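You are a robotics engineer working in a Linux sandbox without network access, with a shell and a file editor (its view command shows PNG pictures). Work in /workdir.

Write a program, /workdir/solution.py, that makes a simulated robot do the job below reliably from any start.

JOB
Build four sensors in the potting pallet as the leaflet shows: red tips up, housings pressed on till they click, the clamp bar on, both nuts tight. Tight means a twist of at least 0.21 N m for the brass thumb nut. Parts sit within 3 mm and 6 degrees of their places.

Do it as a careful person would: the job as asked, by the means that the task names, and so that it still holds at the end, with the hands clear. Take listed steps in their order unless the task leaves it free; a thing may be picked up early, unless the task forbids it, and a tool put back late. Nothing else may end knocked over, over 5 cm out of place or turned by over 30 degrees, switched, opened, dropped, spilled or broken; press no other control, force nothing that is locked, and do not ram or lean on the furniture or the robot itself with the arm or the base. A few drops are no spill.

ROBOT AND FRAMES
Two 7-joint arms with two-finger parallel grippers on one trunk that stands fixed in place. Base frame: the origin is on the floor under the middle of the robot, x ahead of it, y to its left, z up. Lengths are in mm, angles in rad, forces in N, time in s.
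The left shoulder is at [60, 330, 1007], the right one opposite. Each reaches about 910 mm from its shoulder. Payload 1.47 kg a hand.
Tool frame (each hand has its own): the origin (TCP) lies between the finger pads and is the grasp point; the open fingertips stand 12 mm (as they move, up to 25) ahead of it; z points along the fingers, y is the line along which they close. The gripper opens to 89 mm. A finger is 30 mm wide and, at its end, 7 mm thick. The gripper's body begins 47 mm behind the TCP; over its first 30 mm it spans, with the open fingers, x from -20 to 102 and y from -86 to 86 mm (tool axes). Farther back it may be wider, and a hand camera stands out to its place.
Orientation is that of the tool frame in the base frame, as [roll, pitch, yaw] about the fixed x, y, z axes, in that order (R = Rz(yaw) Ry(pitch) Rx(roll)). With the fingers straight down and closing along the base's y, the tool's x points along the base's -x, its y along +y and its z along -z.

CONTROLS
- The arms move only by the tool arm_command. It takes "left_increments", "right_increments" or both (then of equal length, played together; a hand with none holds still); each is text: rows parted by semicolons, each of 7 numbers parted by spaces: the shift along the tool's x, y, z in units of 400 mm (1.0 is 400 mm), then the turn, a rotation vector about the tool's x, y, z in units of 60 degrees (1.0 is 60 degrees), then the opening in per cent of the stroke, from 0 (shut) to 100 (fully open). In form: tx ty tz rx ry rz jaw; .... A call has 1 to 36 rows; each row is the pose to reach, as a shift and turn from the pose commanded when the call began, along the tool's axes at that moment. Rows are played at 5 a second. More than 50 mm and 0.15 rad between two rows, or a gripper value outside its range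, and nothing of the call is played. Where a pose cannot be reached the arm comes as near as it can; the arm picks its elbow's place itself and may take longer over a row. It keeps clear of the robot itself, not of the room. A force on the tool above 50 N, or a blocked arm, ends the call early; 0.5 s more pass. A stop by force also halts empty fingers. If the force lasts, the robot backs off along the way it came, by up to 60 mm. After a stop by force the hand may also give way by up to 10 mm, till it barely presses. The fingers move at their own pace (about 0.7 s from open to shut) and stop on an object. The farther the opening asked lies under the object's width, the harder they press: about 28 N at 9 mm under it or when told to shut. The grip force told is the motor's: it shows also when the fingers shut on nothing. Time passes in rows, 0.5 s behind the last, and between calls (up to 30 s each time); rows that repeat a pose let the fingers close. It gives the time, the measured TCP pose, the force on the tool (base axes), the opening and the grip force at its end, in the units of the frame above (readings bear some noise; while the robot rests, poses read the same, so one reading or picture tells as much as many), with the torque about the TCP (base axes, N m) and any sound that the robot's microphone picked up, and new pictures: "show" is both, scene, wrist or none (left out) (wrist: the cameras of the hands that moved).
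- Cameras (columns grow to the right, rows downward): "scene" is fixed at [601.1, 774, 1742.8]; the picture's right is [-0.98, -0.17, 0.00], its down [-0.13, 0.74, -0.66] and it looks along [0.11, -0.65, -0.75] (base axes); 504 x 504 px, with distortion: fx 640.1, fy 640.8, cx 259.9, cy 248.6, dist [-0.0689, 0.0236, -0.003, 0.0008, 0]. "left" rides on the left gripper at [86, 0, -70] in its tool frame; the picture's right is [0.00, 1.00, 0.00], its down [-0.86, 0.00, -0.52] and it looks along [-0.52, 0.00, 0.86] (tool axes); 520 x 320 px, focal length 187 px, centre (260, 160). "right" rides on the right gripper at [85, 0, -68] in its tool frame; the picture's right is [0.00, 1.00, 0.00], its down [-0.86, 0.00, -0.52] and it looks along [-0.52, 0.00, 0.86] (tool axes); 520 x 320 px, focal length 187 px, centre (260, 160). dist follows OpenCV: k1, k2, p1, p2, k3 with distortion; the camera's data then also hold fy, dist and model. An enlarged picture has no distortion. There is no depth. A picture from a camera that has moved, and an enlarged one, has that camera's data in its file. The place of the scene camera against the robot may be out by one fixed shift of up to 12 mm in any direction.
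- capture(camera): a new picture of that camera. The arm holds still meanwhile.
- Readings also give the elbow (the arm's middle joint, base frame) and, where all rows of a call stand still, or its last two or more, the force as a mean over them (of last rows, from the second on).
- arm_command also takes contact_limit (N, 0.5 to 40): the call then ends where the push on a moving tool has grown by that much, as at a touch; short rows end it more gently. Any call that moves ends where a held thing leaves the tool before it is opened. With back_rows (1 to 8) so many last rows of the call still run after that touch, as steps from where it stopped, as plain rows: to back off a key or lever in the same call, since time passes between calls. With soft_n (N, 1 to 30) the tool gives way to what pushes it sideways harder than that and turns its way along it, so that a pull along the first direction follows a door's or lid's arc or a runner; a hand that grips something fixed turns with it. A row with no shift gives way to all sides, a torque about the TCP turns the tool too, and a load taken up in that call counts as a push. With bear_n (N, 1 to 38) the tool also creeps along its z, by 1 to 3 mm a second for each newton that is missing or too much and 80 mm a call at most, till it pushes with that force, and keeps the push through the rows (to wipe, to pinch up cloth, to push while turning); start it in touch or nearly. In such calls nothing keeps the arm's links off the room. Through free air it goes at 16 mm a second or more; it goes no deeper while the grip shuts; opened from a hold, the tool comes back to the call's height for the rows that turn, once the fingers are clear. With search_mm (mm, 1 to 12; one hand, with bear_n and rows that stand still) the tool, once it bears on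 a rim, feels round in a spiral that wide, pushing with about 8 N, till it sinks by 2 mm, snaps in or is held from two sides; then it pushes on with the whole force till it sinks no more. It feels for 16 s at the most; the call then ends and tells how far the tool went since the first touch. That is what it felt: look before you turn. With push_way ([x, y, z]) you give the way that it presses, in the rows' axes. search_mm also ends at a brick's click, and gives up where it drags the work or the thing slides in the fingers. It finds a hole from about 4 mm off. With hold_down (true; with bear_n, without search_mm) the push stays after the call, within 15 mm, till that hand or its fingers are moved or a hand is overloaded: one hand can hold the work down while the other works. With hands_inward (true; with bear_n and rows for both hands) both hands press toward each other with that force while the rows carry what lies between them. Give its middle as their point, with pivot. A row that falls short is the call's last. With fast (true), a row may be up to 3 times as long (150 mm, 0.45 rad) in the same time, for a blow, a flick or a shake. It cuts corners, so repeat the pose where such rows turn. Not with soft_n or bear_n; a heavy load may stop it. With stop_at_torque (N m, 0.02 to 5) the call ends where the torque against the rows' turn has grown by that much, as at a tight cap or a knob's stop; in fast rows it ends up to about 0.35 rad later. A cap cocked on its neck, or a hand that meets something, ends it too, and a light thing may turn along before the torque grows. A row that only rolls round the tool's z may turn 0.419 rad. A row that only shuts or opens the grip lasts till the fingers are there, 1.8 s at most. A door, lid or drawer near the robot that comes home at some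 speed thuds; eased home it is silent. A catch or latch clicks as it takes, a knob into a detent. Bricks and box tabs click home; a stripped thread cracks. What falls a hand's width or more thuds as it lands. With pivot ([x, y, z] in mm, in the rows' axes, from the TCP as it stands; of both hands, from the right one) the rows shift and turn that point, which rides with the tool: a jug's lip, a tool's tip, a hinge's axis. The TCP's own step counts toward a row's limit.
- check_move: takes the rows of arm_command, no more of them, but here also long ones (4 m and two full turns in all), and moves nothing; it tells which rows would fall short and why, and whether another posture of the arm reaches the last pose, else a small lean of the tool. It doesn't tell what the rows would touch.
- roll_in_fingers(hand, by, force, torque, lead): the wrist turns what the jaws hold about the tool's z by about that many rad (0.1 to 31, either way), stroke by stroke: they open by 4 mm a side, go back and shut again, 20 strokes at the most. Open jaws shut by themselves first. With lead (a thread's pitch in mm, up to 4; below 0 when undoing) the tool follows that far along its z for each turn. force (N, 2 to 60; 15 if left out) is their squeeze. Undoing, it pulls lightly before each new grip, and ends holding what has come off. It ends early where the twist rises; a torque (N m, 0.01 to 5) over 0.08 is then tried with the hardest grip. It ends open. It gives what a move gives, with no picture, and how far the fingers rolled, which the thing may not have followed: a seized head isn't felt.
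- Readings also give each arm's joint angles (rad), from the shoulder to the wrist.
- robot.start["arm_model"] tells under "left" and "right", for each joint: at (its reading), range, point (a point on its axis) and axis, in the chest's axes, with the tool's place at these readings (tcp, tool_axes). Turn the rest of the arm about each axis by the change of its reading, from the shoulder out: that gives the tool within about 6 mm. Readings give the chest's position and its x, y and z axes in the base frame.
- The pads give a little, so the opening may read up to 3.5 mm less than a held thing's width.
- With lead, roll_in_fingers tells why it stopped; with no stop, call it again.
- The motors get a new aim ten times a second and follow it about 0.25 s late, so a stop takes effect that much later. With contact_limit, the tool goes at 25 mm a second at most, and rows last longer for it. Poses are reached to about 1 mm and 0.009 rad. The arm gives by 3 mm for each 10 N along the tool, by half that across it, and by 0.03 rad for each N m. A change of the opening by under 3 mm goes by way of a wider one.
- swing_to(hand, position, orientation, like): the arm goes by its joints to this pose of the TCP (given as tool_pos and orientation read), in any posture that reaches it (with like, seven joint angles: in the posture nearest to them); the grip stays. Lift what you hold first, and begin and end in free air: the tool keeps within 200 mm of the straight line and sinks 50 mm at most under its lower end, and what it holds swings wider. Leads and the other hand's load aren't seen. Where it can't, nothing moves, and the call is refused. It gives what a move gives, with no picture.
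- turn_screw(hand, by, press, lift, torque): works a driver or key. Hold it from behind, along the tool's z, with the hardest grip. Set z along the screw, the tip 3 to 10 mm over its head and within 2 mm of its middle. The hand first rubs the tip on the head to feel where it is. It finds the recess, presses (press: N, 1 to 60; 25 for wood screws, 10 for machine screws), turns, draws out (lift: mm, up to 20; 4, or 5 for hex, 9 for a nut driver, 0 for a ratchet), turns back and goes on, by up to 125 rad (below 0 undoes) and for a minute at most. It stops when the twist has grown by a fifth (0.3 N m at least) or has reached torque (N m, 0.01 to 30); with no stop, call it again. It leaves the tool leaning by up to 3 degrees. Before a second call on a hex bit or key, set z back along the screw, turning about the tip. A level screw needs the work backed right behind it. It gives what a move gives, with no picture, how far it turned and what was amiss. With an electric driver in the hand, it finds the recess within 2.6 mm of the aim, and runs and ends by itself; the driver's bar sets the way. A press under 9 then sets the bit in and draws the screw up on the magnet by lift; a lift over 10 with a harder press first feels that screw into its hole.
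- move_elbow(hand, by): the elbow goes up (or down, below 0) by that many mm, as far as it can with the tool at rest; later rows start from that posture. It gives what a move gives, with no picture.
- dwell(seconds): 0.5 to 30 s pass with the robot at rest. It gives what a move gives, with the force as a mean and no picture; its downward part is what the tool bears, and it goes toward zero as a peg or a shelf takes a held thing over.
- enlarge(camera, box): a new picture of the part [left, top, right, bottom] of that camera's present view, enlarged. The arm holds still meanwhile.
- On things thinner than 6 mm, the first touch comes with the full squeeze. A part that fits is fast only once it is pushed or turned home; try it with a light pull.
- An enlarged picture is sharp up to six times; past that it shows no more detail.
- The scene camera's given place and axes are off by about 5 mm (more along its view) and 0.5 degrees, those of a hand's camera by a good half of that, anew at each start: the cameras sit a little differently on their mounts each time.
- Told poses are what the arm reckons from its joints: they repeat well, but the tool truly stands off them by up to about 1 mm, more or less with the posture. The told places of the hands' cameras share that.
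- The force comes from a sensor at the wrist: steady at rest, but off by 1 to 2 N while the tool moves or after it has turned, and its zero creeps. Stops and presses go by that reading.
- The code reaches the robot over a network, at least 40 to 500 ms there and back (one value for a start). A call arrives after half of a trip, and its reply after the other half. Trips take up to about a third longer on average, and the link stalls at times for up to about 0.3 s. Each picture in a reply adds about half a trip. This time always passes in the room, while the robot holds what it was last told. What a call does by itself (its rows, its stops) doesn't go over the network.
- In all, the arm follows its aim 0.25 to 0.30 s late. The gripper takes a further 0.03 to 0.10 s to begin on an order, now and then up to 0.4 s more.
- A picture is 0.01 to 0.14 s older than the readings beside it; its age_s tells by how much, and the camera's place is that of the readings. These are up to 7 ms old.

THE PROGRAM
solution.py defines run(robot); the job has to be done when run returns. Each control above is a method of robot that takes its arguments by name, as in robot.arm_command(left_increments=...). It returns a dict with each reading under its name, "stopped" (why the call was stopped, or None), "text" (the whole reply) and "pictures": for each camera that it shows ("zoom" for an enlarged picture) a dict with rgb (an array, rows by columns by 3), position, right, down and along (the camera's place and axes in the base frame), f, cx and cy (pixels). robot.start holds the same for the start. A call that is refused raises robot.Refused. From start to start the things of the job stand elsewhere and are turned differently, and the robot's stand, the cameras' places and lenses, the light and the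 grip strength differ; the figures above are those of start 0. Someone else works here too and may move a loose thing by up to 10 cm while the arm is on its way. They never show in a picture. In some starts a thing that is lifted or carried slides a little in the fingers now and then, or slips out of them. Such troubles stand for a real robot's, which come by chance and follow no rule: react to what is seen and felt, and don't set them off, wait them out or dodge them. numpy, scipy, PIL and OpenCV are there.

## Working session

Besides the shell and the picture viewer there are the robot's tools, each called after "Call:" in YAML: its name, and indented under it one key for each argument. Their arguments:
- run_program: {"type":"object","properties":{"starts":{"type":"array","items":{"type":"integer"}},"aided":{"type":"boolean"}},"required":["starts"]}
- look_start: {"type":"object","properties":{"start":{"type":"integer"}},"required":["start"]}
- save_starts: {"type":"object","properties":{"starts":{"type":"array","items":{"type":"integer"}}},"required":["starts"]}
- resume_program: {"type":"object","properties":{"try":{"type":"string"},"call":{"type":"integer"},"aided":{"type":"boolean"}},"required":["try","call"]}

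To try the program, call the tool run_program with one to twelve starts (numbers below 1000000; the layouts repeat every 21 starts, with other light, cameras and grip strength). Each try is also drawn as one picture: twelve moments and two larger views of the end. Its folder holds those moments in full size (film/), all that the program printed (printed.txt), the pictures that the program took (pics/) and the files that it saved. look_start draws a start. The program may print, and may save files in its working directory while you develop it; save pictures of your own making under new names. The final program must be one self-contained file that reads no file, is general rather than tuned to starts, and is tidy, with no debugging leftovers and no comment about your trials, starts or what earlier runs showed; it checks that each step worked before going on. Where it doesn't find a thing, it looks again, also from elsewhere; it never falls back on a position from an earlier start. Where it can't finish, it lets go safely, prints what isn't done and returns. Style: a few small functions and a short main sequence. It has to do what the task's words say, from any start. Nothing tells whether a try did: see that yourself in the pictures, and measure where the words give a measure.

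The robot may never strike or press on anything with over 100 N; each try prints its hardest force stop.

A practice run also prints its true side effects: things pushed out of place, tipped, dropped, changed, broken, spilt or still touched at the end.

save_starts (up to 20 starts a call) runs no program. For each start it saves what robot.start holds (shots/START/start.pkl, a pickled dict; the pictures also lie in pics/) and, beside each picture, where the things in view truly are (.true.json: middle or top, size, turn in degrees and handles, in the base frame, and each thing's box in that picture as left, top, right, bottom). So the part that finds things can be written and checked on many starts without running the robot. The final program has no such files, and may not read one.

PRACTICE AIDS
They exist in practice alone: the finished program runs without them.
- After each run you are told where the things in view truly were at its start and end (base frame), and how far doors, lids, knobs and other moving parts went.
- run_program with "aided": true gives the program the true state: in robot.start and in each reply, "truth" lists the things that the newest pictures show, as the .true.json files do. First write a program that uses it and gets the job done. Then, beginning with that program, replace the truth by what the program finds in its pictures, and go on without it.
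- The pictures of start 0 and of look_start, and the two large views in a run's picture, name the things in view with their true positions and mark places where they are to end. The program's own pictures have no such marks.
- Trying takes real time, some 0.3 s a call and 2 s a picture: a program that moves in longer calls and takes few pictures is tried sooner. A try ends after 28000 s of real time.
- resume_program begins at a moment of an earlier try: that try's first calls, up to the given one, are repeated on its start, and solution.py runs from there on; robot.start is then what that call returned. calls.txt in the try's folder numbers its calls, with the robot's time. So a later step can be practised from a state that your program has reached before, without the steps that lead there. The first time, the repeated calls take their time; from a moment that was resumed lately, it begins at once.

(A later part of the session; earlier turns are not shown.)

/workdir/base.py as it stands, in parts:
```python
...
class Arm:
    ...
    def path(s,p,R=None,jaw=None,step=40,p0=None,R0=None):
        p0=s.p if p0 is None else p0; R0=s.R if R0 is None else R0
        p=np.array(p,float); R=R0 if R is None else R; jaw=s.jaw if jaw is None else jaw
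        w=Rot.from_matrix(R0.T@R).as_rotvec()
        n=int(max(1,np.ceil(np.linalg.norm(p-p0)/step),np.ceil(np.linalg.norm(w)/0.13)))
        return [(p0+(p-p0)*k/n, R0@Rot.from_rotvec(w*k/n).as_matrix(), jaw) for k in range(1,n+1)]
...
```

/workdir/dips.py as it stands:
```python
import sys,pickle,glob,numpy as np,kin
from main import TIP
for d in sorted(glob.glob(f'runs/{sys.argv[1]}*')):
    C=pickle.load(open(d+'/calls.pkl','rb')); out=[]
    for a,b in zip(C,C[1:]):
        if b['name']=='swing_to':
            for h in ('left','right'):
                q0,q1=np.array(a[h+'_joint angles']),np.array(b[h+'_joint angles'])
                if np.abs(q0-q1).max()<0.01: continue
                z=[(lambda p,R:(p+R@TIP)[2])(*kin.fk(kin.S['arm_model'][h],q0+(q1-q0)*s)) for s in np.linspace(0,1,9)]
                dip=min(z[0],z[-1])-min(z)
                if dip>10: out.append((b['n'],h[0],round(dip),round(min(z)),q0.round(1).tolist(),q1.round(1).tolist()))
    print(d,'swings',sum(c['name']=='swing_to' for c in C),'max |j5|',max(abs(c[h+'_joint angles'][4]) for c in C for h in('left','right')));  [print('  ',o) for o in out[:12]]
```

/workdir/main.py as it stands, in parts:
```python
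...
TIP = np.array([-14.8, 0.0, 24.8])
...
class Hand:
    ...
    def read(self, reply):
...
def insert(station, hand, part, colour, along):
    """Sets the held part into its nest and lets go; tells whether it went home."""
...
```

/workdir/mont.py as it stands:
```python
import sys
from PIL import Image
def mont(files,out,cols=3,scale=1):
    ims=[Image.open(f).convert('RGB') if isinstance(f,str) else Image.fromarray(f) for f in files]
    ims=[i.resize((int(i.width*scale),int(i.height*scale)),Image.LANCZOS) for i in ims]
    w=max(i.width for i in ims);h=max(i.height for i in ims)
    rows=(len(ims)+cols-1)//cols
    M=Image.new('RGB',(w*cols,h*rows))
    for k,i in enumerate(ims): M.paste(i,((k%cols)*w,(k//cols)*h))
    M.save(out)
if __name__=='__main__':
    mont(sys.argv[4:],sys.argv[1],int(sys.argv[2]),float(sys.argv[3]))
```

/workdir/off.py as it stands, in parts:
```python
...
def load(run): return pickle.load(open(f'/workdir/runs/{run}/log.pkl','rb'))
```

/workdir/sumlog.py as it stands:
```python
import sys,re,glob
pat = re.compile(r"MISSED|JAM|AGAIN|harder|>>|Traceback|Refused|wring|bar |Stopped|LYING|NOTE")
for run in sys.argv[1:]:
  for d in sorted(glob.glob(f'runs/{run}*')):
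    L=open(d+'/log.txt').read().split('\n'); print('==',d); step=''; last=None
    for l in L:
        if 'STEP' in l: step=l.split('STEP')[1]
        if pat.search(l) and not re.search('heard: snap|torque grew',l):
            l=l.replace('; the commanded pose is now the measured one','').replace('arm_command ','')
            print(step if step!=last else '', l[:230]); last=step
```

Call:
run_program:
  starts: [9,6,7,8,10]

```text
start 9: the program ran to its end; ended at 1376 s after 738 calls; force stops 0; side effects: none; picture: runs/021_start9/film.png
truly, at the start (base frame, mm): potting pallet middle [702.0, -10.0, 784.0], turned -87.0 degrees; sensor foot middle [684.0, 325.0, 772.0], turned -103.0 degrees; red-tipped core middle [627.0, 338.0, 765.0], turned -103.0 degrees; yellow coil middle [594.0, -237.0, 759.0], turned -97.0 degrees; sensor foot middle [674.0, 282.0, 772.0], turned -103.0 degrees; red-tipped core middle [617.0, 296.0, 765.0], turned -103.0 degrees; blue coil middle [599.0, -193.0, 759.0], turned -97.0 degrees; sensor foot middle [663.0, 239.0, 772.0], turned -103.0 degrees; red-tipped core middle [607.0, 253.0, 765.0], turned -103.0 degrees; blue coil middle [582.0, -324.0, 759.0], turned -97.0 degrees; sensor foot middle [653.0, 197.0, 772.0], turned -103.0 degrees; red-tipped core middle [597.0, 210.0, 765.0], turned -103.0 degrees; yellow coil middle [588.0, -281.0, 759.0], turned -97.0 degrees; clamp bar middle [868.0, 96.0, 756.0], turned -55.0 degrees; yellow sensor housing middle [640.0, -332.0, 773.0], turned -97.0 degrees; blue sensor housing middle [646.0, -288.0, 773.0], turned -97.0 degrees
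truly, at the end (base frame, mm): potting pallet middle [701.0, -10.0, 784.0], turned -87.0 degrees; sensor foot middle [700.0, 12.0, 764.0], turned -107.0 degrees; red-tipped core middle [702.0, -32.0, 782.0], turned -133.0 degrees; yellow coil middle [705.0, -75.0, 785.0], turned -85.0 degrees; sensor foot middle [697.0, 56.0, 764.0], turned -92.0 degrees; red-tipped core middle [705.0, -76.0, 782.0], turned -132.0 degrees; blue coil middle [702.0, -31.0, 785.0], turned -81.0 degrees; sensor foot middle [705.0, -76.0, 764.0], turned -122.0 degrees; red-tipped core middle [700.0, 12.0, 782.0], turned -120.0 degrees; blue coil middle [699.0, 12.0, 785.0], turned -70.0 degrees; sensor foot middle [702.0, -32.0, 764.0], turned -120.0 degrees; red-tipped core middle [697.0, 56.0, 782.0], turned -107.0 degrees; yellow coil middle [697.0, 56.0, 785.0], turned -71.0 degrees; clamp bar middle [701.0, -9.0, 811.0], turned -87.0 degrees; yellow sensor housing middle [697.0, 56.0, 794.0], turned -68.0 degrees; blue sensor housing middle [700.0, 12.0, 794.0], turned -87.0 degrees
nut tightened to 0.00 N m
Stopped: a nut bore only 0.00 N m. Not done: tightening nut 1, tightening nut 2.

start 6: the program ran to its end; ended at 1062 s after 573 calls; force stops 0; side effects: none; picture: runs/021_start6/film.png
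truly, at the start (base frame, mm): potting pallet middle [735.0, 17.0, 784.0], turned -98.0 degrees; sensor foot middle [725.0, 337.0, 772.0], turned -122.0 degrees; red-tipped core middle [676.0, 368.0, 765.0], turned -122.0 degrees; yellow coil middle [572.0, -201.0, 759.0], turned -90.0 degrees; sensor foot middle [701.0, 300.0, 772.0], turned -122.0 degrees; red-tipped core middle [652.0, 331.0, 765.0], turned -122.0 degrees; blue coil middle [572.0, -157.0, 759.0], turned -90.0 degrees; sensor foot middle [678.0, 263.0, 772.0], turned -122.0 degrees; red-tipped core middle [629.0, 294.0, 765.0], turned -122.0 degrees; blue coil middle [573.0, -289.0, 759.0], turned -90.0 degrees; sensor foot middle [654.0, 225.0, 772.0], turned -122.0 degrees; red-tipped core middle [605.0, 256.0, 765.0], turned -122.0 degrees; yellow coil middle [572.0, -245.0, 759.0], turned -90.0 degrees; clamp bar middle [846.0, 11.0, 756.0], turned -94.0 degrees; yellow sensor housing middle [631.0, -289.0, 773.0], turned -90.0 degrees; blue sensor housing middle [630.0, -245.0, 773.0], turned -90.0 degrees
truly, at the end (base frame, mm): potting pallet middle [735.0, 17.0, 784.0], turned -98.0 degrees; sensor foot middle [745.0, 82.0, 764.0], turned -129.0 degrees; red-tipped core middle [732.0, -4.0, 782.0], turned -153.0 degrees; yellow coil middle [726.0, -49.0, 785.0], turned -96.0 degrees; sensor foot middle [738.0, 39.0, 764.0], turned -137.0 degrees; red-tipped core middle [726.0, -49.0, 782.0], turned -152.0 degrees; blue coil middle [732.0, -4.0, 785.0], turned -78.0 degrees; sensor foot middle [732.0, -4.0, 764.0], turned -147.0 degrees; red-tipped core middle [745.0, 83.0, 782.0], turned -138.0 degrees; sensor foot middle [726.0, -49.0, 764.0], turned -141.0 degrees; red-tipped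 core middle [738.0, 39.0, 782.0], turned -141.0 degrees; yellow coil middle [745.0, 83.0, 785.0], turned -73.0 degrees; clamp bar middle [846.0, 11.0, 756.0], turned -94.0 degrees; yellow sensor housing middle [745.0, 82.0, 794.0], turned -58.0 degrees; blue sensor housing middle [732.0, -4.0, 794.0], turned -92.0 degrees; blue sensor housing middle [738.0, 39.0, 794.0], turned -99.0 degrees
Stopped: no loose blue housing was found. Not done: housing 3, housing 4, clamp bar, fitting nut 1, fitting nut 2, tightening nut 1, tightening nut 2.

start 7: the program ran to its end; ended at 840 s after 485 calls; force stops 0; side effects: none; picture: runs/021_start7/film.png
truly, at the start (base frame, mm): potting pallet middle [729.0, 18.0, 784.0], turned -89.0 degrees; sensor foot middle [679.0, 357.0, 772.0], turned -72.0 degrees; red-tipped core middle [624.0, 339.0, 765.0], turned -72.0 degrees; yellow coil middle [625.0, -237.0, 759.0], turned -99.0 degrees; sensor foot middle [693.0, 315.0, 772.0], turned -72.0 degrees; red-tipped core middle [638.0, 297.0, 765.0], turned -72.0 degrees; blue coil middle [632.0, -193.0, 759.0], turned -99.0 degrees; sensor foot middle [707.0, 274.0, 772.0], turned -72.0 degrees; red-tipped core middle [652.0, 255.0, 765.0], turned -72.0 degrees; blue coil middle [612.0, -324.0, 759.0], turned -99.0 degrees; sensor foot middle [721.0, 232.0, 772.0], turned -72.0 degrees; red-tipped core middle [665.0, 214.0, 765.0], turned -72.0 degrees; yellow coil middle [619.0, -280.0, 759.0], turned -99.0 degrees; clamp bar middle [841.0, 25.0, 756.0], turned -98.0 degrees; yellow sensor housing middle [670.0, -333.0, 773.0], turned -99.0 degrees; blue sensor housing middle [676.0, -289.0, 773.0], turned -99.0 degrees
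truly, at the end (base frame, mm): potting pallet middle [729.0, 18.0, 784.0], turned -89.0 degrees; sensor foot middle [730.0, 40.0, 764.0], turned -93.0 degrees; red-tipped core middle [728.0, 83.0, 782.0], turned -93.0 degrees; sensor foot middle [731.0, -48.0, 764.0], turned -105.0 degrees; red-tipped core middle [731.0, -48.0, 782.0], turned -97.0 degrees; sensor foot middle [730.0, -4.0, 764.0], turned -94.0 degrees; red-tipped core middle [730.0, 40.0, 782.0], turned -88.0 degrees; blue coil middle [730.0, -3.0, 785.0], turned -74.0 degrees; sensor foot middle [728.0, 84.0, 764.0], turned -59.0 degrees; red-tipped core middle [730.0, -4.0, 782.0], turned -81.0 degrees; yellow coil middle [731.0, -48.0, 785.0], turned -87.0 degrees; clamp bar middle [841.0, 25.0, 756.0], turned -98.0 degrees; yellow sensor housing middle [728.0, 84.0, 794.0], turned -74.0 degrees; blue sensor housing middle [730.0, 40.0, 794.0], turned -88.0 degrees; blue sensor housing middle [684.0, -244.0, 773.0], turned -99.0 degrees; yellow sensor housing middle [692.0, -202.0, 773.0], turned -99.0 degrees
Stopped: no loose blue housing was found. Not done: housing 3, housing 4, clamp bar, fitting nut 1, fitting nut 2, tightening nut 1, tightening nut 2.

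start 8: the program ran to its end; ended at 1620 s after 788 calls; force stops 0; side effects: none; picture: runs/021_start8/film.png
truly, at the start (base frame, mm): potting pallet middle [723.0, 16.0, 784.0], turned -76.0 degrees; sensor foot middle [698.0, 364.0, 772.0], turned -74.0 degrees; red-tipped core middle [642.0, 347.0, 765.0], turned -74.0 degrees; yellow coil middle [686.0, -258.0, 759.0], turned -51.0 degrees; sensor foot middle [710.0, 322.0, 772.0], turned -74.0 degrees; red-tipped core middle [655.0, 305.0, 765.0], turned -74.0 degrees; blue coil middle [658.0, -224.0, 759.0], turned -51.0 degrees; sensor foot middle [723.0, 279.0, 772.0], turned -74.0 degrees; red-tipped core middle [667.0, 263.0, 765.0], turned -74.0 degrees; blue coil middle [742.0, -326.0, 759.0], turned -51.0 degrees; sensor foot middle [735.0, 237.0, 772.0], turned -74.0 degrees; red-tipped core middle [680.0, 221.0, 765.0], turned -74.0 degrees; yellow coil middle [714.0, -292.0, 759.0], turned -51.0 degrees; clamp bar middle [854.0, -6.0, 756.0], turned -97.0 degrees; yellow sensor housing middle [786.0, -289.0, 773.0], turned -51.0 degrees; blue sensor housing middle [759.0, -255.0, 773.0], turned -51.0 degrees
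truly, at the end (base frame, mm): potting pallet middle [722.0, 16.0, 784.0], turned -76.0 degrees; sensor foot middle [739.0, -48.0, 764.0], turned -106.0 degrees; sensor foot middle [728.0, -6.0, 764.0], turned -104.0 degrees; red-tipped core middle [739.0, -48.0, 782.0], turned -101.0 degrees; sensor foot middle [717.0, 37.0, 764.0], turned -97.0 degrees; red-tipped core middle [728.0, -6.0, 782.0], turned -93.0 degrees; sensor foot middle [706.0, 79.0, 764.0], turned -45.0 degrees; red-tipped core middle [717.0, 37.0, 782.0], turned -88.0 degrees; clamp bar middle [722.0, 15.0, 811.0], turned -76.0 degrees; yellow sensor housing middle [706.0, 79.0, 794.0], turned 23.0 degrees; blue sensor housing middle [717.0, 37.0, 794.0], turned 13.0 degrees; blue sensor housing middle [728.0, -6.0, 794.0], turned -73.0 degrees; yellow sensor housing middle [739.0, -48.0, 794.0], turned -40.0 degrees; brass thumb nut middle [748.0, -89.0, 822.0], turned -138.0 degrees; brass thumb nut middle [695.0, 120.0, 822.0], turned -62.0 degrees; kit board middle [688.0, 292.0, 751.0], turned -74.0 degrees
nut tightened to 0.32 N m
nut tightened to 0.34 N m
Done.

start 10: the program ran to its end; ended at 917 s after 526 calls; force stops 0; side effects: none; picture: runs/021_start10/film.png
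truly, at the start (base frame, mm): potting pallet middle [712.0, 19.0, 784.0], turned -98.0 degrees; sensor foot middle [638.0, 359.0, 772.0], turned -57.0 degrees; red-tipped core middle [589.0, 328.0, 765.0], turned -57.0 degrees; yellow coil middle [651.0, -255.0, 759.0], turned -74.0 degrees; sensor foot middle [662.0, 322.0, 772.0], turned -57.0 degrees; red-tipped core middle [613.0, 291.0, 765.0], turned -57.0 degrees; blue coil middle [639.0, -213.0, 759.0], turned -74.0 degrees; sensor foot middle [686.0, 285.0, 772.0], turned -57.0 degrees; red-tipped core middle [637.0, 254.0, 765.0], turned -57.0 degrees; blue coil middle [676.0, -339.0, 759.0], turned -74.0 degrees; sensor foot middle [710.0, 249.0, 772.0], turned -57.0 degrees; red-tipped core middle [661.0, 217.0, 765.0], turned -57.0 degrees; yellow coil middle [664.0, -297.0, 759.0], turned -74.0 degrees; clamp bar middle [826.0, 67.0, 756.0], turned -89.0 degrees; yellow sensor housing middle [732.0, -323.0, 773.0], turned -74.0 degrees; blue sensor housing middle [719.0, -281.0, 773.0], turned -74.0 degrees
truly, at the end (base frame, mm): potting pallet middle [712.0, 19.0, 784.0], turned -98.0 degrees; sensor foot middle [709.0, -2.0, 764.0], turned -87.0 degrees; red-tipped core middle [715.0, 42.0, 782.0], turned -81.0 degrees; yellow coil middle [721.0, 86.0, 785.0], turned -60.0 degrees; sensor foot middle [703.0, -46.0, 764.0], turned -84.0 degrees; red-tipped core middle [721.0, 85.0, 782.0], turned -74.0 degrees; blue coil middle [715.0, 42.0, 785.0], turned -60.0 degrees; sensor foot middle [715.0, 41.0, 764.0], turned -77.0 degrees; red-tipped core middle [709.0, -2.0, 782.0], turned -76.0 degrees; blue coil middle [709.0, -2.0, 785.0], turned -51.0 degrees; sensor foot middle [721.0,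 85.0, 764.0], turned -55.0 degrees; red-tipped core middle [703.0, -46.0, 782.0], turned -77.0 degrees; yellow coil middle [703.0, -45.0, 785.0], turned -68.0 degrees; clamp bar middle [826.0, 67.0, 756.0], turned -89.0 degrees; yellow sensor housing middle [733.0, -323.0, 773.0], turned -74.0 degrees; blue sensor housing middle [722.0, -281.0, 773.0], turned -74.0 degrees
Stopped: no loose blue housing was found. Not done: housing 3, housing 4, clamp bar, fitting nut 1, fitting nut 2, tightening nut 1, tightening nut 2.
```

```bash
cd /workdir && python3 sumlog.py 021; python3 dips.py 021 | tail -30
```

```text
== runs/021_start10
 core 4 [189 t302 v37] JAM 6.70 [-0.3 -0.2  0. ]
 housing 1 [379 t620 v77] MISSED
 [403 t665 v82] JAM 25.05 [ 0.5 -0.3  0.4]
 housing 2 [430 t718 v87] MISSED
 [442 t744 v90] MISSED
 [455 t771 v93] MISSED
 housing 3 [492 t836 v101] MISSED
== runs/021_start6
 foot 4 [93 t160 v17] JAM 4.20 [-0.2  0.   0.1]
 foot 1 [168 t285 v32] JAM 4.49 [-0.7  0.9 -0.1]
 core 3 [217 t366 v42] JAM 8.10 [-1.   0.2  0.7]
 core 1 [267 t452 v52] JAM 6.88 [-0.3  0.5 -0.7]
 housing 2 [419 t730 v84] MISSED
 [431 t757 v87] MISSED
 [444 t784 v90] MISSED
 [463 t829 v95] MISSED
 housing 3 [539 t979 v115] AGAIN
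== runs/021_start7
 housing 2 [400 t658 v82] MISSED
 housing 3 [437 t728 v90] MISSED
 [450 t755 v93] MISSED
== runs/021_start8
 housing 1 [394 t676 v79] JAM 25.81 [-0.2  0.   0.7]
 [416 t725 v83] JAM 25.49 [-0.2 -0.1  0.5]
 [420 t737 v83] harder 794.40 [-3.1 -1.7  7.3] False
 [421 t738 v83] harder 794.30 [-3.7 -2.   8.3] False
 [422 t740 v83] harder 794.21 [-3.5 -1.8  8.8] False
 [423 t741 v83] harder 793.94 [-3.3 -1.1 10.3] False
 [432 t764 v83] AGAIN
 housing 3 [497 t888 v96] MISSED
 clamp bar [567 t1017 v110] bar 12 [853.91  -6.46 759.64] -7.56 0.19 0.87
 [583 t1050 v112] bar 8 [675.93   4.31 855.33] 13.32 -0.84 0.62
 [588 t1058 v114] bar 8 [723.11  16.13 831.16] 13.96 0.07 1.30
 [601 t1091 v115] bar edge [-0.2, -0.5, -0.8, -0.8]
 fitting nut 1 [671 t1319 v123] NOTE fell short left [-5.44  1.78 -0.49] [-0.1  1.3  0.4] [ 0.46  0.6  -0.21  1.68  0.49  0.6  -0.83]
 fitting nut 2 [741 t1540 v129] NOTE fell short right [-5.21 -1.82 -0.19] [ 2.4  0.3 -0.3] [ 0.19  0.8   0.24  1.36 -0.44  0.7   0.64]
 tightening nut 1 [763 t1580 v130] wring 0.01 [0.   0.08 0.03 0.08 0.09 0.21 0.19 0.26 0.32] 27.30 24.80
 tightening nut 2 [782 t1611 v133] wring 0.01 [0.   0.22 0.24 0.27 0.34] 27.60 25.20
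== runs/021_start9
 housing 1 [381 t569 v77] MISSED
 [394 t596 v80] MISSED
 [419 t641 v85] harder 795.04 [-1.5 -1.3  8.8] False
 [420 t642 v85] harder 794.95 [-2.1 -1.5 10.1] False
 [421 t644 v85] harder 794.86 [-2.5 -2.  12. ] False
 [422 t645 v85] harder 794.68 [-2.6 -1.9 13. ] False
 clamp bar [526 t800 v106] bar 12 [868.11  96.14 760.46] 34.90 0.17 0.63
 [531 t814 v106] bar gripped 30.00 55.00 [-0.22  1.56  1.04  0.81 -0.27  0.46 -1.13]
 [538 t824 v109] bar 4 [650.97 -11.89 859.29] 2.34 -0.66 0.22
 [543 t833 v111] bar 4 [701.92  -9.31 831.64] 3.13 1.40 0.77
 [558 t860 v112] bar edge [-0.5, -0.5, -0.8, -1.0]
 fitting nut 1 [627 t1068 v120] NOTE fell short left [-6.34  2.32  0.39] [ 1.5 -0.3 -0.1] [-0.21  0.71  0.65  1.67 -0.54  0.59  0.06]
 fitting nut 2 [699 t1279 v126] NOTE fell short right [-6.25 -0.89 -0.06] [0.1 0.1 0.3] [-0.27  0.83  0.68  1.46 -0.23  0.83 -0.99]
runs/021_start10 swings 80 max |j5| 0.799
runs/021_start6 swings 99 max |j5| 0.894
runs/021_start7 swings 74 max |j5| 0.719
runs/021_start8 swings 86 max |j5| 1.593
runs/021_start9 swings 81 max |j5| 1.623
```

```bash
cd /workdir && for s in 6 7 10; do echo == $s; grep -n -E "survey|STEP hous|pick hous" runs/021_start$s/log.txt | tail -14 | cut -c1-330; done; echo; tail -40 runs/021_start9/log.txt | cut -c1-250
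```

```text
== 6
137:[460 t821 v95] pick housing blue 0.43 [ 632.6 -199.   799. ] [1.15 0.26 0.  ] 0.00
139:[468 t835 v97] survey (680, -285) houb:0.96@632,-245,748 houy:0.84@632,-159,748 houb:0.69@634,-203,748
140:[474 t850 v99] survey (610, 0) houb:1.09@632,-199,748 nuty:1.05@599,91,740 nuty:0.99@598,-22,740 houy:0.81@631,-154,748
141:[478 t865 v100] pick housing blue 0.43 [ 632.78 -199.17  799.  ] [ 0.86 -0.31 -0.  ] 0.00
150:[499 t901 v104] STEP housing 3
151:[505 t909 v106] survey (680, 285) nuty:1.10@598,89,740 foog:0.76@605,256,740 foog:0.73@653,330,740 foog:0.73@677,368,740 foog:0.71@629,293,740
152:[511 t924 v108] survey (680, -285) houy:0.92@633,-157,748 houb:0.82@629,-247,740
153:[514 t936 v109] pick housing blue 0.43 [ 630.12 -245.72  791.  ] [1.12 0.98 0.  ] 0.00
163:[544 t985 v117] survey (680, -285) houy:0.94@634,-156,748
164:[550 t999 v119] survey (610, 0) nuty:1.09@598,90,740 nuty:1.01@598,-23,740 houy:0.64@631,-153,748
165:[555 t1013 v121] survey (680, 285) nuty:1.10@598,89,740 foog:0.74@605,256,740 foog:0.74@629,293,740 foog:0.73@676,367,740 foog:0.72@653,330,740
166:[561 t1026 v123] survey (680, -285) houy:0.90@634,-156,748
167:[567 t1040 v125] survey (610, 0) nuty:1.07@599,91,740 nuty:1.02@597,-23,740 houy:0.66@632,-152,748
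168:[572 t1052 v127] survey (680, 285) nuty:1.08@598,89,740 foog:0.75@605,256,740 foog:0.72@653,330,740 foog:0.72@628,293,740 foog:0.72@676,368,740
== 7
119:[393 t644 v81] STEP housing 2
120:[397 t651 v82] pick housing blue 0.38 [ 683.02 -245.85  799.  ] [-0.21  1.23 -0.  ] -15.00
122:[406 t666 v84] survey (680, -285) houy:1.12@690,-204,748 houb:1.11@678,-289,748 houb:1.08@683,-247,748
123:[409 t678 v85] pick housing blue 0.39 [ 677.29 -288.19  799.  ] [-0.61  0.47  0.  ] 0.00
132:[430 t713 v89] STEP housing 3
133:[434 t720 v90] pick housing blue 0.39 [ 684.17 -244.2   799.  ] [ 1.    2.91 -0.  ] -5.00
135:[443 t734 v92] survey (680, -285) houy:1.20@692,-204,748 houb:1.13@684,-246,748
136:[447 t748 v93] pick housing blue 0.38 [ 683.88 -244.13  799.  ] [-0.46  1.75  0.  ] -10.00
138:[456 t763 v95] survey (680, -285) houy:1.12@692,-204,748 houb:1.09@685,-245,748
139:[462 t779 v97] survey (610, 0) nuty:1.17@646,2,740 nuty:1.05@590,72,740
140:[467 t792 v99] survey (680, 285) foog:0.75@638,298,740 foog:0.75@624,340,740 foog:0.74@651,256,740 foog:0.74@665,214,740
141:[473 t805 v101] survey (680, -285) houy:1.14@692,-203,748 houb:1.14@684,-245,748
142:[479 t819 v103] survey (610, 0) nuty:1.18@646,3,740 nuty:1.04@590,72,740
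143:[484 t831 v105] survey (680, 285) foog:0.76@637,298,740 foog:0.75@665,214,740 foog:0.74@623,340,740 foog:0.74@651,256,740
== 10
130:[436 t724 v89] survey (680, -285) houy:1.14@733,-323,748 houb:1.14@720,-282,748 houb:0.97@708,-243,748
131:[439 t736 v90] pick housing blue 0.39 [ 708.13 -239.94  799.  ] [-0.16  2.83 -0.  ] 0.00
133:[448 t750 v92] survey (680, -285) houy:1.27@732,-323,748 houb:1.24@721,-282,748 houb:1.03@708,-242,748
134:[452 t763 v93] pick housing blue 0.39 [ 721.13 -281.08  799.  ] [-0.03  0.53 -0.  ] 15.00
136:[461 t777 v95] survey (680, -285) houy:1.30@732,-323,748 houb:1.20@721,-282,748 houb:1.04@708,-243,748
137:[464 t788 v96] pick housing blue 0.40 [ 707.96 -239.8   799.  ] [-0.43  2.74 -0.  ] 0.00
146:[486 t824 v100] STEP housing 3
147:[489 t828 v101] pick housing blue 0.39 [ 722.4  -280.94  799.  ] [1.07 1.34 0.  ] 0.00
149:[497 t841 v103] survey (680, -285) houb:1.25@722,-282,748 houy:1.23@733,-323,748
150:[503 t857 v105] survey (610, 0) nuty:1.11@587,-72,740 nuty:1.09@568,-9,740
151:[508 t869 v107] survey (680, 285) foog:0.75@612,292,740 foog:0.74@588,328,740 foog:0.73@636,255,740 foog:0.73@661,218,740 foog:0.58@798,160,740
152:[514 t882 v109] survey (680, -285) houy:1.28@733,-322,748 houb:1.18@722,-282,748
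153:[520 t896 v111] survey (610, 0) nuty:1.19@567,-9,740 nuty:1.12@588,-72,740
154:[525 t909 v113] survey (680, 285) foog:0.75@613,292,740 foog:0.75@589,328,740 foog:0.74@637,255,740 foog:0.74@661,218,740 foog:0.59@799,160,740

[635 t1085 v121] pick nut yellow 0.57 [610.69 118.76 752.  ] [-0.07  0.24 -0.  ] 0.00
[638 t1092 v121] gripped 27.20 [ -0.04   0.03 -10.4 ] [-0.1  0.1  0. ] 27.90
[643 t1099 v122] pallet 3 [701.19  -9.46 760.  ] 3.11 0.07
[646 t1103 v123] in hand nut 0.62 [ 0.24 -0.22 -3.  ] 27.20
[649 t1108 v123] lowered -3.50 [-1.3 -0.9  2.1] True
[650 t1110 v123] lowered -3.59 [-2.6 -1.8  7. ] True
[657 t1120 v124] pallet 4 [701.41 -10.11 760.  ] 3.04 0.11
[658 t1120 v125] seen nut 0.33 [-0.42 -0.99  1.  ]
[660 t1122 v126] pallet 4 [701.19  -9.65 760.  ] 3.11 0.11
[663 t1131 v126] stroke True 27.60 [-0.13  0.34  0.45] [1.5 3.1 0.7] 0.01
[665 t1140 v126] stroke True 27.60 [-0.28  0.65  0.47] [0.2 2.  0.4] 0.05
[667 t1148 v126] stroke True 27.60 [-0.58  0.75  0.37] [-1.8  1.4  0.3] 0.01
[669 t1157 v126] stroke True 27.60 [-0.4   0.78  0.27] [-2.   1.5  0.1] 0.02
[671 t1165 v126] stroke True 27.20 [-0.42  0.51 -0.53] [1.  3.2 0.3] 0.01
[673 t1174 v126] stroke True 27.20 [-0.54  0.84 -0.05] [-1.7  2.1  0.5] 0.02
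[675 t1182 v126] stroke True 27.20 [-0.72  0.95 -0.25] [-0.6  2.3  0.5] 0.03
[677 t1191 v126] stroke True 27.20 [-0.63  0.66 -0.13] [-2.1  2.   0.3] 0.02
[679 t1199 v126] stroke True 27.20 [-0.84  0.91 -0.14] [-1.1  2.6  0.3] 0.03
[681 t1208 v126] stroke True 27.20 [-0.63  0.94 -0.15] [-1.7  2.5  0.5] 0.02
[683 t1216 v126] stroke True 27.20 [-0.5   0.7   0.17] [-2.   2.1  0.5] 0.02
[685 t1225 v126] stroke True 27.20 [-0.91  0.74  0.16] [-1.8  2.8  0.3] 0.03
[687 t1233 v126] stroke True 27.20 [-0.93  0.9   0.47] [-1.2  2.8  0.4] 0.04
[689 t1242 v126] stroke True 27.20 [-0.27  0.38 -0.24] [-0.6  3.   0.2] 0.03
[691 t1250 v126] stroke True 27.20 [-0.61  0.83  0.17] [-1.5  2.5  0. ] -0.03
[693 t1259 v126] stroke True 27.20 [-0.79  0.79  0.35] [-1.7  2.3  0.2] 0.02
[695 t1267 v126] stroke True 27.20 [-0.93  0.89 -0.14] [-2.4  2.1  0.5] 0.05
[697 t1275 v126]   >> arm_command stopped in row 13 (right hand): the torque grew by the amount asked; the commanded pose is now the measured one
[697 t1275 v126] stroke False 27.20 [-4.65 -1.53 -0.07] [2.4 2.6 0.3] -0.18
[699 t1279 v126] NOTE fell short right [-6.25 -0.89 -0.06] [0.1 0.1 0.3] [-0.27  0.83  0.68  1.46 -0.23  0.83 -0.99]
[700 t1281 v126] STEP tightening nut 1
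[704 t1288 v127] pallet 3 [644.91 -13.08 760.  ] 2.78 0.11
[707 t1299 v127] stroke True 0.00 [-0.13 -0.41 -0.05] [ 0.   0.1 -0.4] -0.00
[712 t1310 v128] pallet 4 [644.89 -13.17 760.  ] 2.75 0.17
[715 t1320 v128] stroke True 0.00 [0.26 0.26 0.25] [ 0.1 -0.2 -0.5] -0.02
[720 t1331 v129] pallet 4 [644.58 -13.16 760.  ] 2.83 0.23
[723 t1342 v129] stroke True 0.00 [ 0.08 -0.72  0.25] [ 0.  -0.2 -0.5] 0.00
[728 t1352 v130] pallet 4 [644.73 -13.3  760.  ] 2.79 0.28
[731 t1363 v130] stroke True 0.00 [-0.3  -0.29  0.07] [-0.1  0.2 -0.4] -0.01
[736 t1373 v131] pallet 4 [644.45 -13.46 760.  ] 2.73 0.13
[737 t1373 v132] seen nut -0.00 [-1.8 -1.8 -7. ]
```

```bash
cd /workdir && cat ov.py && python3 ov.py 021_start7 3 1 82 85 90 93 78 77 && sed -n 105,140p runs/021_start7/log.txt | cut -c1-200
```

```text
import pickle,numpy as np,cv2,glob,sys
from mont import mont
import main
from main import *
np.set_printoptions(precision=2,suppress=True,linewidth=200,legacy='1.25')
def views(run):
    out=[]
    for e in pickle.load(open(f'/workdir/runs/{run}/views.pkl','rb')):
        p=dict(e['pic']);p['rgb']=cv2.imdecode(np.frombuffer(p['png'],np.uint8),1)
        v=View(p,e['tcp'],e['axes'],e['mount']);v.e=e;v.tip=e['tcp']+e['axes']@TIP;out.append(v)
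    return out
if __name__=='__main__':
    V=views(sys.argv[1]);mont([V[int(i)].picture['rgb'] for i in sys.argv[4:]],'/tmp/m.png',int(sys.argv[2]),float(sys.argv[3]))
def profile(v,c,rmax=15):
    r=np.arange(1,rmax,0.1);a=np.linspace(0,2*np.pi,120,endpoint=False)
    P=c+np.stack([r[:,None]*np.cos(a),r[:,None]*np.sin(a),0*r[:,None]*a],-1)
    im=cv2.remap(v.picture['rgb'].astype(np.float32),(v.pixel(P)-.5).astype(np.float32),None,cv2.INTER_LINEAR)
    g=np.linalg.norm(np.gradient(np.log(im+20),axis=0),axis=-1);g=(g/(g+0.05)).mean(1)
    return [(round(r[i],1),round(float(g[i]),2)) for i in range(2,len(r)-2) if g[i]==g[i-2:i+3].max() and g[i]>0.3]
[360 t590 v74] in hand coil 0.62 [-1.48 -0.66 -2.  ] 18.40
[363 t598 v74] lowered -0.79 [-1.5 -0.8  4.7] False
[368 t605 v75] pallet 4 [729.31  17.43 760.  ] 0.74 0.09
[369 t605 v76] seen coil 0.56 [ 0.24  0.55 -0.  ]
[369 t605 v76] STEP housing 1
[372 t610 v77] pick housing yellow 0.40 [ 669.73 -332.77  799.  ] [-0.39 -0.93  0.  ] 0.00
[375 t616 v77] gripped 25.60 [ -0.33  -0.11 -29.82] [ 0.  -0.1  0. ] 28.30
[380 t624 v78] pallet 4 [729.53  18.01 760.  ] 0.78 0.10
[383 t627 v79] in hand housing 0.67 [ 0.76  0.33 -2.  ] 25.60
[386 t636 v79] lowered -1.95 [0.2 0.  2.8] False
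[387 t637 v79]   >> arm_command heard: snap
[387 t637 v79] lowered -2.53 [-1.8 -1.   6.1] True
[392 t644 v80] pallet 3 [729.67  17.66 760.  ] 0.77 0.05
[393 t644 v81] seen housing 0.35 [-1.87 -1.75  0.  ]
[393 t644 v81] STEP housing 2
[397 t651 v82] pick housing blue 0.38 [ 683.02 -245.85  799.  ] [-0.21  1.23 -0.  ] -15.00
[400 t658 v82] MISSED
[406 t666 v84] survey (680, -285) houy:1.12@690,-204,748 houb:1.11@678,-289,748 houb:1.08@683,-247,748
[409 t678 v85] pick housing blue 0.39 [ 677.29 -288.19  799.  ] [-0.61  0.47  0.  ] 0.00
[412 t684 v85] gripped 25.60 [  0.02  -1.   -29.94] [-0.1 -0.2  0.7] 27.70
[417 t693 v86] pallet 3 [729.49  17.45 760.  ] 0.67 0.05
[420 t696 v87] in hand housing 0.59 [ 0.04 -0.18 -2.  ] 25.60
[423 t705 v87] lowered -2.00 [0.  0.  2.6] False
[424 t707 v87]   >> arm_command heard: snap
[424 t707 v87] lowered -3.02 [-2.9 -1.3  6.2] True
[429 t713 v88] pallet 3 [729.53  17.95 760.  ] 0.71 0.09
[430 t713 v89] seen housing 0.30 [-1.02 -0.82  0.  ]
[430 t713 v89] STEP housing 3
[434 t720 v90] pick housing blue 0.39 [ 684.17 -244.2   799.  ] [ 1.    2.91 -0.  ] -5.00
[437 t728 v90] MISSED
[443 t734 v92] survey (680, -285) houy:1.20@692,-204,748 houb:1.13@684,-246,748
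[447 t748 v93] pick housing blue 0.38 [ 683.88 -244.13  799.  ] [-0.46  1.75  0.  ] -10.00
[450 t755 v93] MISSED
[456 t763 v95] survey (680, -285) houy:1.12@692,-204,748 houb:1.09@685,-245,748
[462 t779 v97] survey (610, 0) nuty:1.17@646,2,740 nuty:1.05@590,72,740
[467 t792 v99] survey (680, 285) foog:0.75@638,298,740 foog:0.75@624,340,740 foog:0.74@651,256,740 foog:0.74@665,214,740
```

View /tmp/m.png

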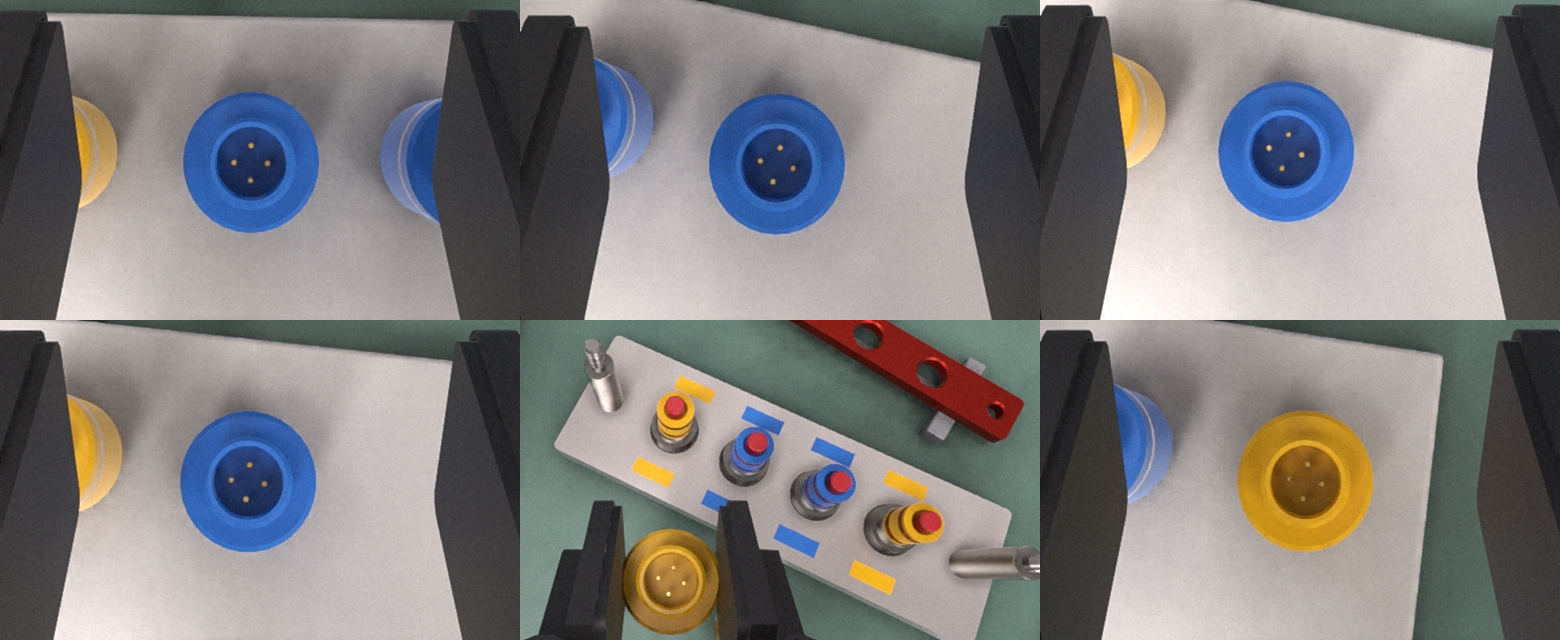

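```bash
cd /workdir && cat > /tmp/a.py <<'E'
import pickle,numpy as np,sys,re
sys.path.insert(0,'/workdir')
from main import *
np.set_printoptions(precision=1,suppress=True,linewidth=200)
for s in (6,7,8,9,10):
    C={c['n']:c for c in pickle.load(open(f'/workdir/runs/021_start{s}/calls.pkl','rb'))}
    L=open(f'/workdir/runs/021_start{s}/log.txt').read().split('\n')
    for i,l in enumerate(L):
        if 'MISSED' in l:
            n=int(l[1:].split()[0]); print(s,L[i-1][:120])
            for k in (n-2,n-1):
                c=C[k];h='right'
                R=Rotation.from_euler('xyz',c[h+'_orientation']).as_matrix()
                print('    ',k,c['by'],c['clock'],np.array(c[h+'_tool_pos'])+R@TIP,c[h+'_ft_force'],c[h+'_wrist_torque'],c[h+'_opening'],np.array(c[h+'_joint angles']))
E
python3 /tmp/a.py; sed -n 397,401p runs/021_start7/calls.txt | cut -c1-300
```

```text
6 [416 t722 v84] pick housing blue 0.42 [ 630.95 -242.28  799.  ] [-1.48  3.24  0.  ] 0.00
     417 ['move', 'pick'] 724.0 [ 630.6 -242.4  835. ] [0.1, -0.3, -0.1] [0.05, 0.0, 0.04] 35.7 [-0.2  0.3  0.5  2.4  0.5 -0.4 -0.5]
     418 ['move', 'pick'] 728.0 [ 632.  -242.   773.5] [0.0, 0.0, 1.2] [0.04, 0.01, 0.0] 35.7 [-0.2  0.6  0.5  2.4  0.4 -0.6 -0.4]
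6 [428 t749 v87] pick housing blue 0.42 [ 631.15 -242.34  799.  ] [-1.46  2.08  0.  ] 0.00
     429 ['move', 'pick'] 750.5 [ 630.7 -242.4  834.9] [0.3, -0.2, -0.2] [0.01, 0.01, 0.02] 35.3 [-0.2  0.3  0.5  2.4  0.4 -0.4 -0.5]
     430 ['move', 'pick'] 754.4 [ 632.  -243.   773.9] [0.1, 0.2, 0.7] [0.01, -0.03, -0.02] 35.7 [-0.2  0.6  0.5  2.4  0.4 -0.6 -0.4]
6 [441 t776 v90] pick housing blue 0.41 [ 632.66 -199.61  799.  ] [-1.56  2.76  0.  ] -15.00
     442 ['move', 'pick'] 777.8 [ 632.4 -200.   835.5] [0.0, -0.2, -0.1] [0.02, -0.01, 0.02] 35.9 [ 1.1  0.5 -0.8  2.4  0.  -0.3  0.5]
     443 ['move', 'pick'] 781.8 [ 633.8 -198.8  773.6] [-0.3, 0.1, 0.5] [-0.02, -0.03, -0.01] 35.9 [ 0.9  0.6 -0.7  2.3  0.  -0.4  0.5]
6 [460 t821 v95] pick housing blue 0.43 [ 632.6 -199.   799. ] [1.15 0.26 0.  ] 0.00
     461 ['move', 'pick'] 822.3 [ 633.5 -198.4  834.9] [0.0, 0.0, 0.0] [-0.01, 0.0, 0.0] 35.7 [-0.1  0.4  0.4  2.4  0.4 -0.4 -0.4]
     462 ['move', 'pick'] 826.1 [ 633.3 -198.9  773.7] [-0.3, -0.1, 0.7] [0.02, -0.01, -0.01] 35.7 [-0.1  0.6  0.4  2.3  0.3 -0.5 -0.4]
7 [397 t651 v82] pick housing blue 0.38 [ 683.02 -245.85  799.  ] [-0.21  1.23 -0.  ] -15.00
     398 ['move', 'pick'] 652.0 [ 683.8 -245.6  835.4] [0.0, -0.3, -0.1] [0.02, -0.01, 0.03] 35.5 [ 0.8  0.5 -0.5  2.2  0.6 -0.2 -0.1]
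     399 ['move', 'pick'] 655.9 [ 684.5 -244.6  773.8] [-0.3, 0.2, 1.2] [-0.02, 0.03, -0.01] 35.5 [ 0.6  0.6 -0.3  2.2  0.5 -0.4 -0. ]
7 [434 t720 v90] pick housing blue 0.39 [ 684.17 -244.2   799.  ] [ 1.    2.91 -0.  ] -5.00
     435 ['move', 'pick'] 721.5 [ 684.8 -244.2  835. ] [0.2, -0.3, 0.3] [0.03, 0.05, 0.03] 35.5 [ 0.3  0.4 -0.   2.2  0.4 -0.3 -0.3]
     436 ['move', 'pick'] 725.4 [ 685.4 -243.5  773.7] [0.2, -0.1, 0.4] [0.03, 0.01, 0.01] 35.5 [ 0.2  0.6  0.1  2.2  0.3 -0.5 -0.2]
7 [447 t748 v93] pick housing blue 0.38 [ 683.88 -244.13  799.  ] [-0.46  1.75  0.  ] -10.00
     448 ['move', 'pick'] 749.1 [ 683.5 -244.2  834.4] [0.2, 0.5, 0.0] [-0.06, 0.03, -0.05] 36.5 [ 0.6  0.5 -0.4  2.2  0.3 -0.3  0.1]
     449 ['move', 'pick'] 753.0 [ 685.  -243.9  773.4] [-0.1, -0.5, 0.6] [0.06, -0.05, 0.04] 36.5 [ 0.5  0.6 -0.3  2.2  0.2 -0.4  0.1]
8 [494 t880 v96] pick housing blue 0.35 [ 730.16 -221.05  799.  ] [-0.15  2.85  0.  ] 40.00
     495 ['move', 'pick'] 881.8 [ 729.9 -221.1  834.6] [0.1, -0.4, 0.4] [0.01, 0.04, 0.03] 35.6 [-0.8  0.9  1.   1.9 -0.   0.2 -1. ]
     496 ['move', 'pick'] 885.6 [ 730.3 -221.   773.2] [0.0, 0.0, 0.4] [-0.02, 0.03, 0.0] 35.6 [-0.7  1.   0.9  1.8 -0.1  0.1 -1. ]
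9 [378 t562 v77] pick housing yellow 0.37 [ 639.97 -331.48  799.  ] [-1.07 -1.5  -0.  ] 0.00
     379 ['move', 'pick'] 562.8 [ 640.3 -330.6  835.1] [0.1, 0.0, 0.2] [0.0, 0.04, 0.0] 35.6 [ 0.3  0.3 -0.4  2.4 -0.4 -0.4  0.4]
     380 ['move', 'pick'] 566.5 [ 640.8 -330.9  773.5] [-0.2, 0.1, 0.5] [0.01, -0.02, -0.01] 35.6 [ 0.3  0.6 -0.4  2.4 -0.3 -0.6  0.4]
9 [391 t588 v80] pick housing yellow 0.39 [ 657.   -200.95  799.  ] [-0.42  0.93 -0.  ] -25.00
     392 ['move', 'pick'] 589.8 [ 657.3 -201.5  834.3] [-0.2, 0.2, 0.0] [-0.01, -0.03, -0.01] 36.4 [ 1.2  0.6 -0.9  2.2  0.6 -0.1  0.2]
     393 ['move', 'pick'] 593.4 [ 656.9 -202.5  774. ] [0.5, -0.5, 0.6] [0.03, 0.06, 0.03] 36.4 [ 1.   0.7 -0.7  2.2  0.6 -0.3  0.2]
10 [376 t612 v77] pick housing yellow 0.39 [ 732.12 -323.08  799.  ] [-0.07  0.22  0.  ] 25.00
     377 ['move', 'pick'] 613.9 [ 731.8 -322.8  835.4] [-0.1, 0.2, 0.0] [-0.02, -0.01, -0.02] 35.5 [-0.8  0.7  0.8  2.  -0.2 -0.  -0.5]
     378 ['move', 'pick'] 617.7 [ 733.  -322.9  773.6] [-0.2, 0.1, 0.5] [0.02, -0.03, -0.01] 35.5 [-0.7  0.9  0.7  2.  -0.3 -0.1 -0.6]
10 [427 t710 v87] pick housing blue 0.40 [ 719.74 -280.82  799.  ] [-0.44  1.09  0.  ] 10.00
     428 ['move', 'pick'] 712.0 [ 719.7 -280.8  834.7] [0.1, 0.0, 0.1] [-0.01, 0.02, 0.01] 36.0 [-0.4  0.5  0.4  2.1  0.  -0.2 -0.3]
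     429 ['move', 'pick'] 716.0 [ 721.4 -281.8  773.9] [-0.1, -0.1, 0.6] [-0.01, 0.02, 0.0] 36.0 [-0.3  0.7  0.4  2.1 -0.  -0.3 -0.4]
10 [439 t736 v90] pick housing blue 0.39 [ 708.13 -239.94  799.  ] [-0.16  2.83 -0.  ] 0.00
     440 ['move', 'pick'] 737.5 [ 708.3 -239.6  835.3] [-0.1, 0.0, -0.1] [-0.01, -0.02, -0.01] 36.4 [ 0.2  0.5 -0.   2.1 -0.  -0.3  0. ]
     441 ['move', 'pick'] 741.4 [ 709.5 -239.8  773.7] [0.0, 0.0, 0.6] [-0.03, 0.0, -0.01] 36.4 [ 0.2  0.6 -0.   2.1 -0.  -0.4  0. ]
10 [452 t763 v93] pick housing blue 0.39 [ 721.13 -281.08  799.  ] [-0.03  0.53 -0.  ] 15.00
     453 ['move', 'pick'] 764.7 [ 721.3 -281.6  834.9] [0.0, 0.0, 0.2] [0.0, 0.02, 0.0] 35.5 [-0.5  0.6  0.6  2.1  0.1 -0.2 -0.5]
     454 ['move', 'pick'] 768.5 [ 722.4 -281.4  774.1] [-0.1, -0.1, 0.7] [0.01, 0.0, 0.0] 35.5 [-0.5  0.7  0.6  2.1  0.  -0.3 -0.6]
10 [489 t828 v101] pick housing blue 0.39 [ 722.4  -280.94  799.  ] [1.07 1.34 0.  ] 0.00
     490 ['move', 'pick'] 830.0 [ 722.8 -281.5  835. ] [-0.1, 0.0, -0.2] [0.0, -0.04, 0.0] 36.0 [ 0.   0.5  0.1  2.1  0.4 -0.3 -0.4]
     491 ['move', 'pick'] 833.8 [ 724.  -280.6  773.9] [0.0, -0.4, 0.5] [0.03, 0.03, 0.03] 36.0 [-0.   0.7  0.2  2.1  0.3 -0.4 -0.3]
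397 650.8 s enlarge
398 652.0 s arm_command
399 655.9 s arm_command
400 658.3 s arm_command
401 659.8 s arm_command
```

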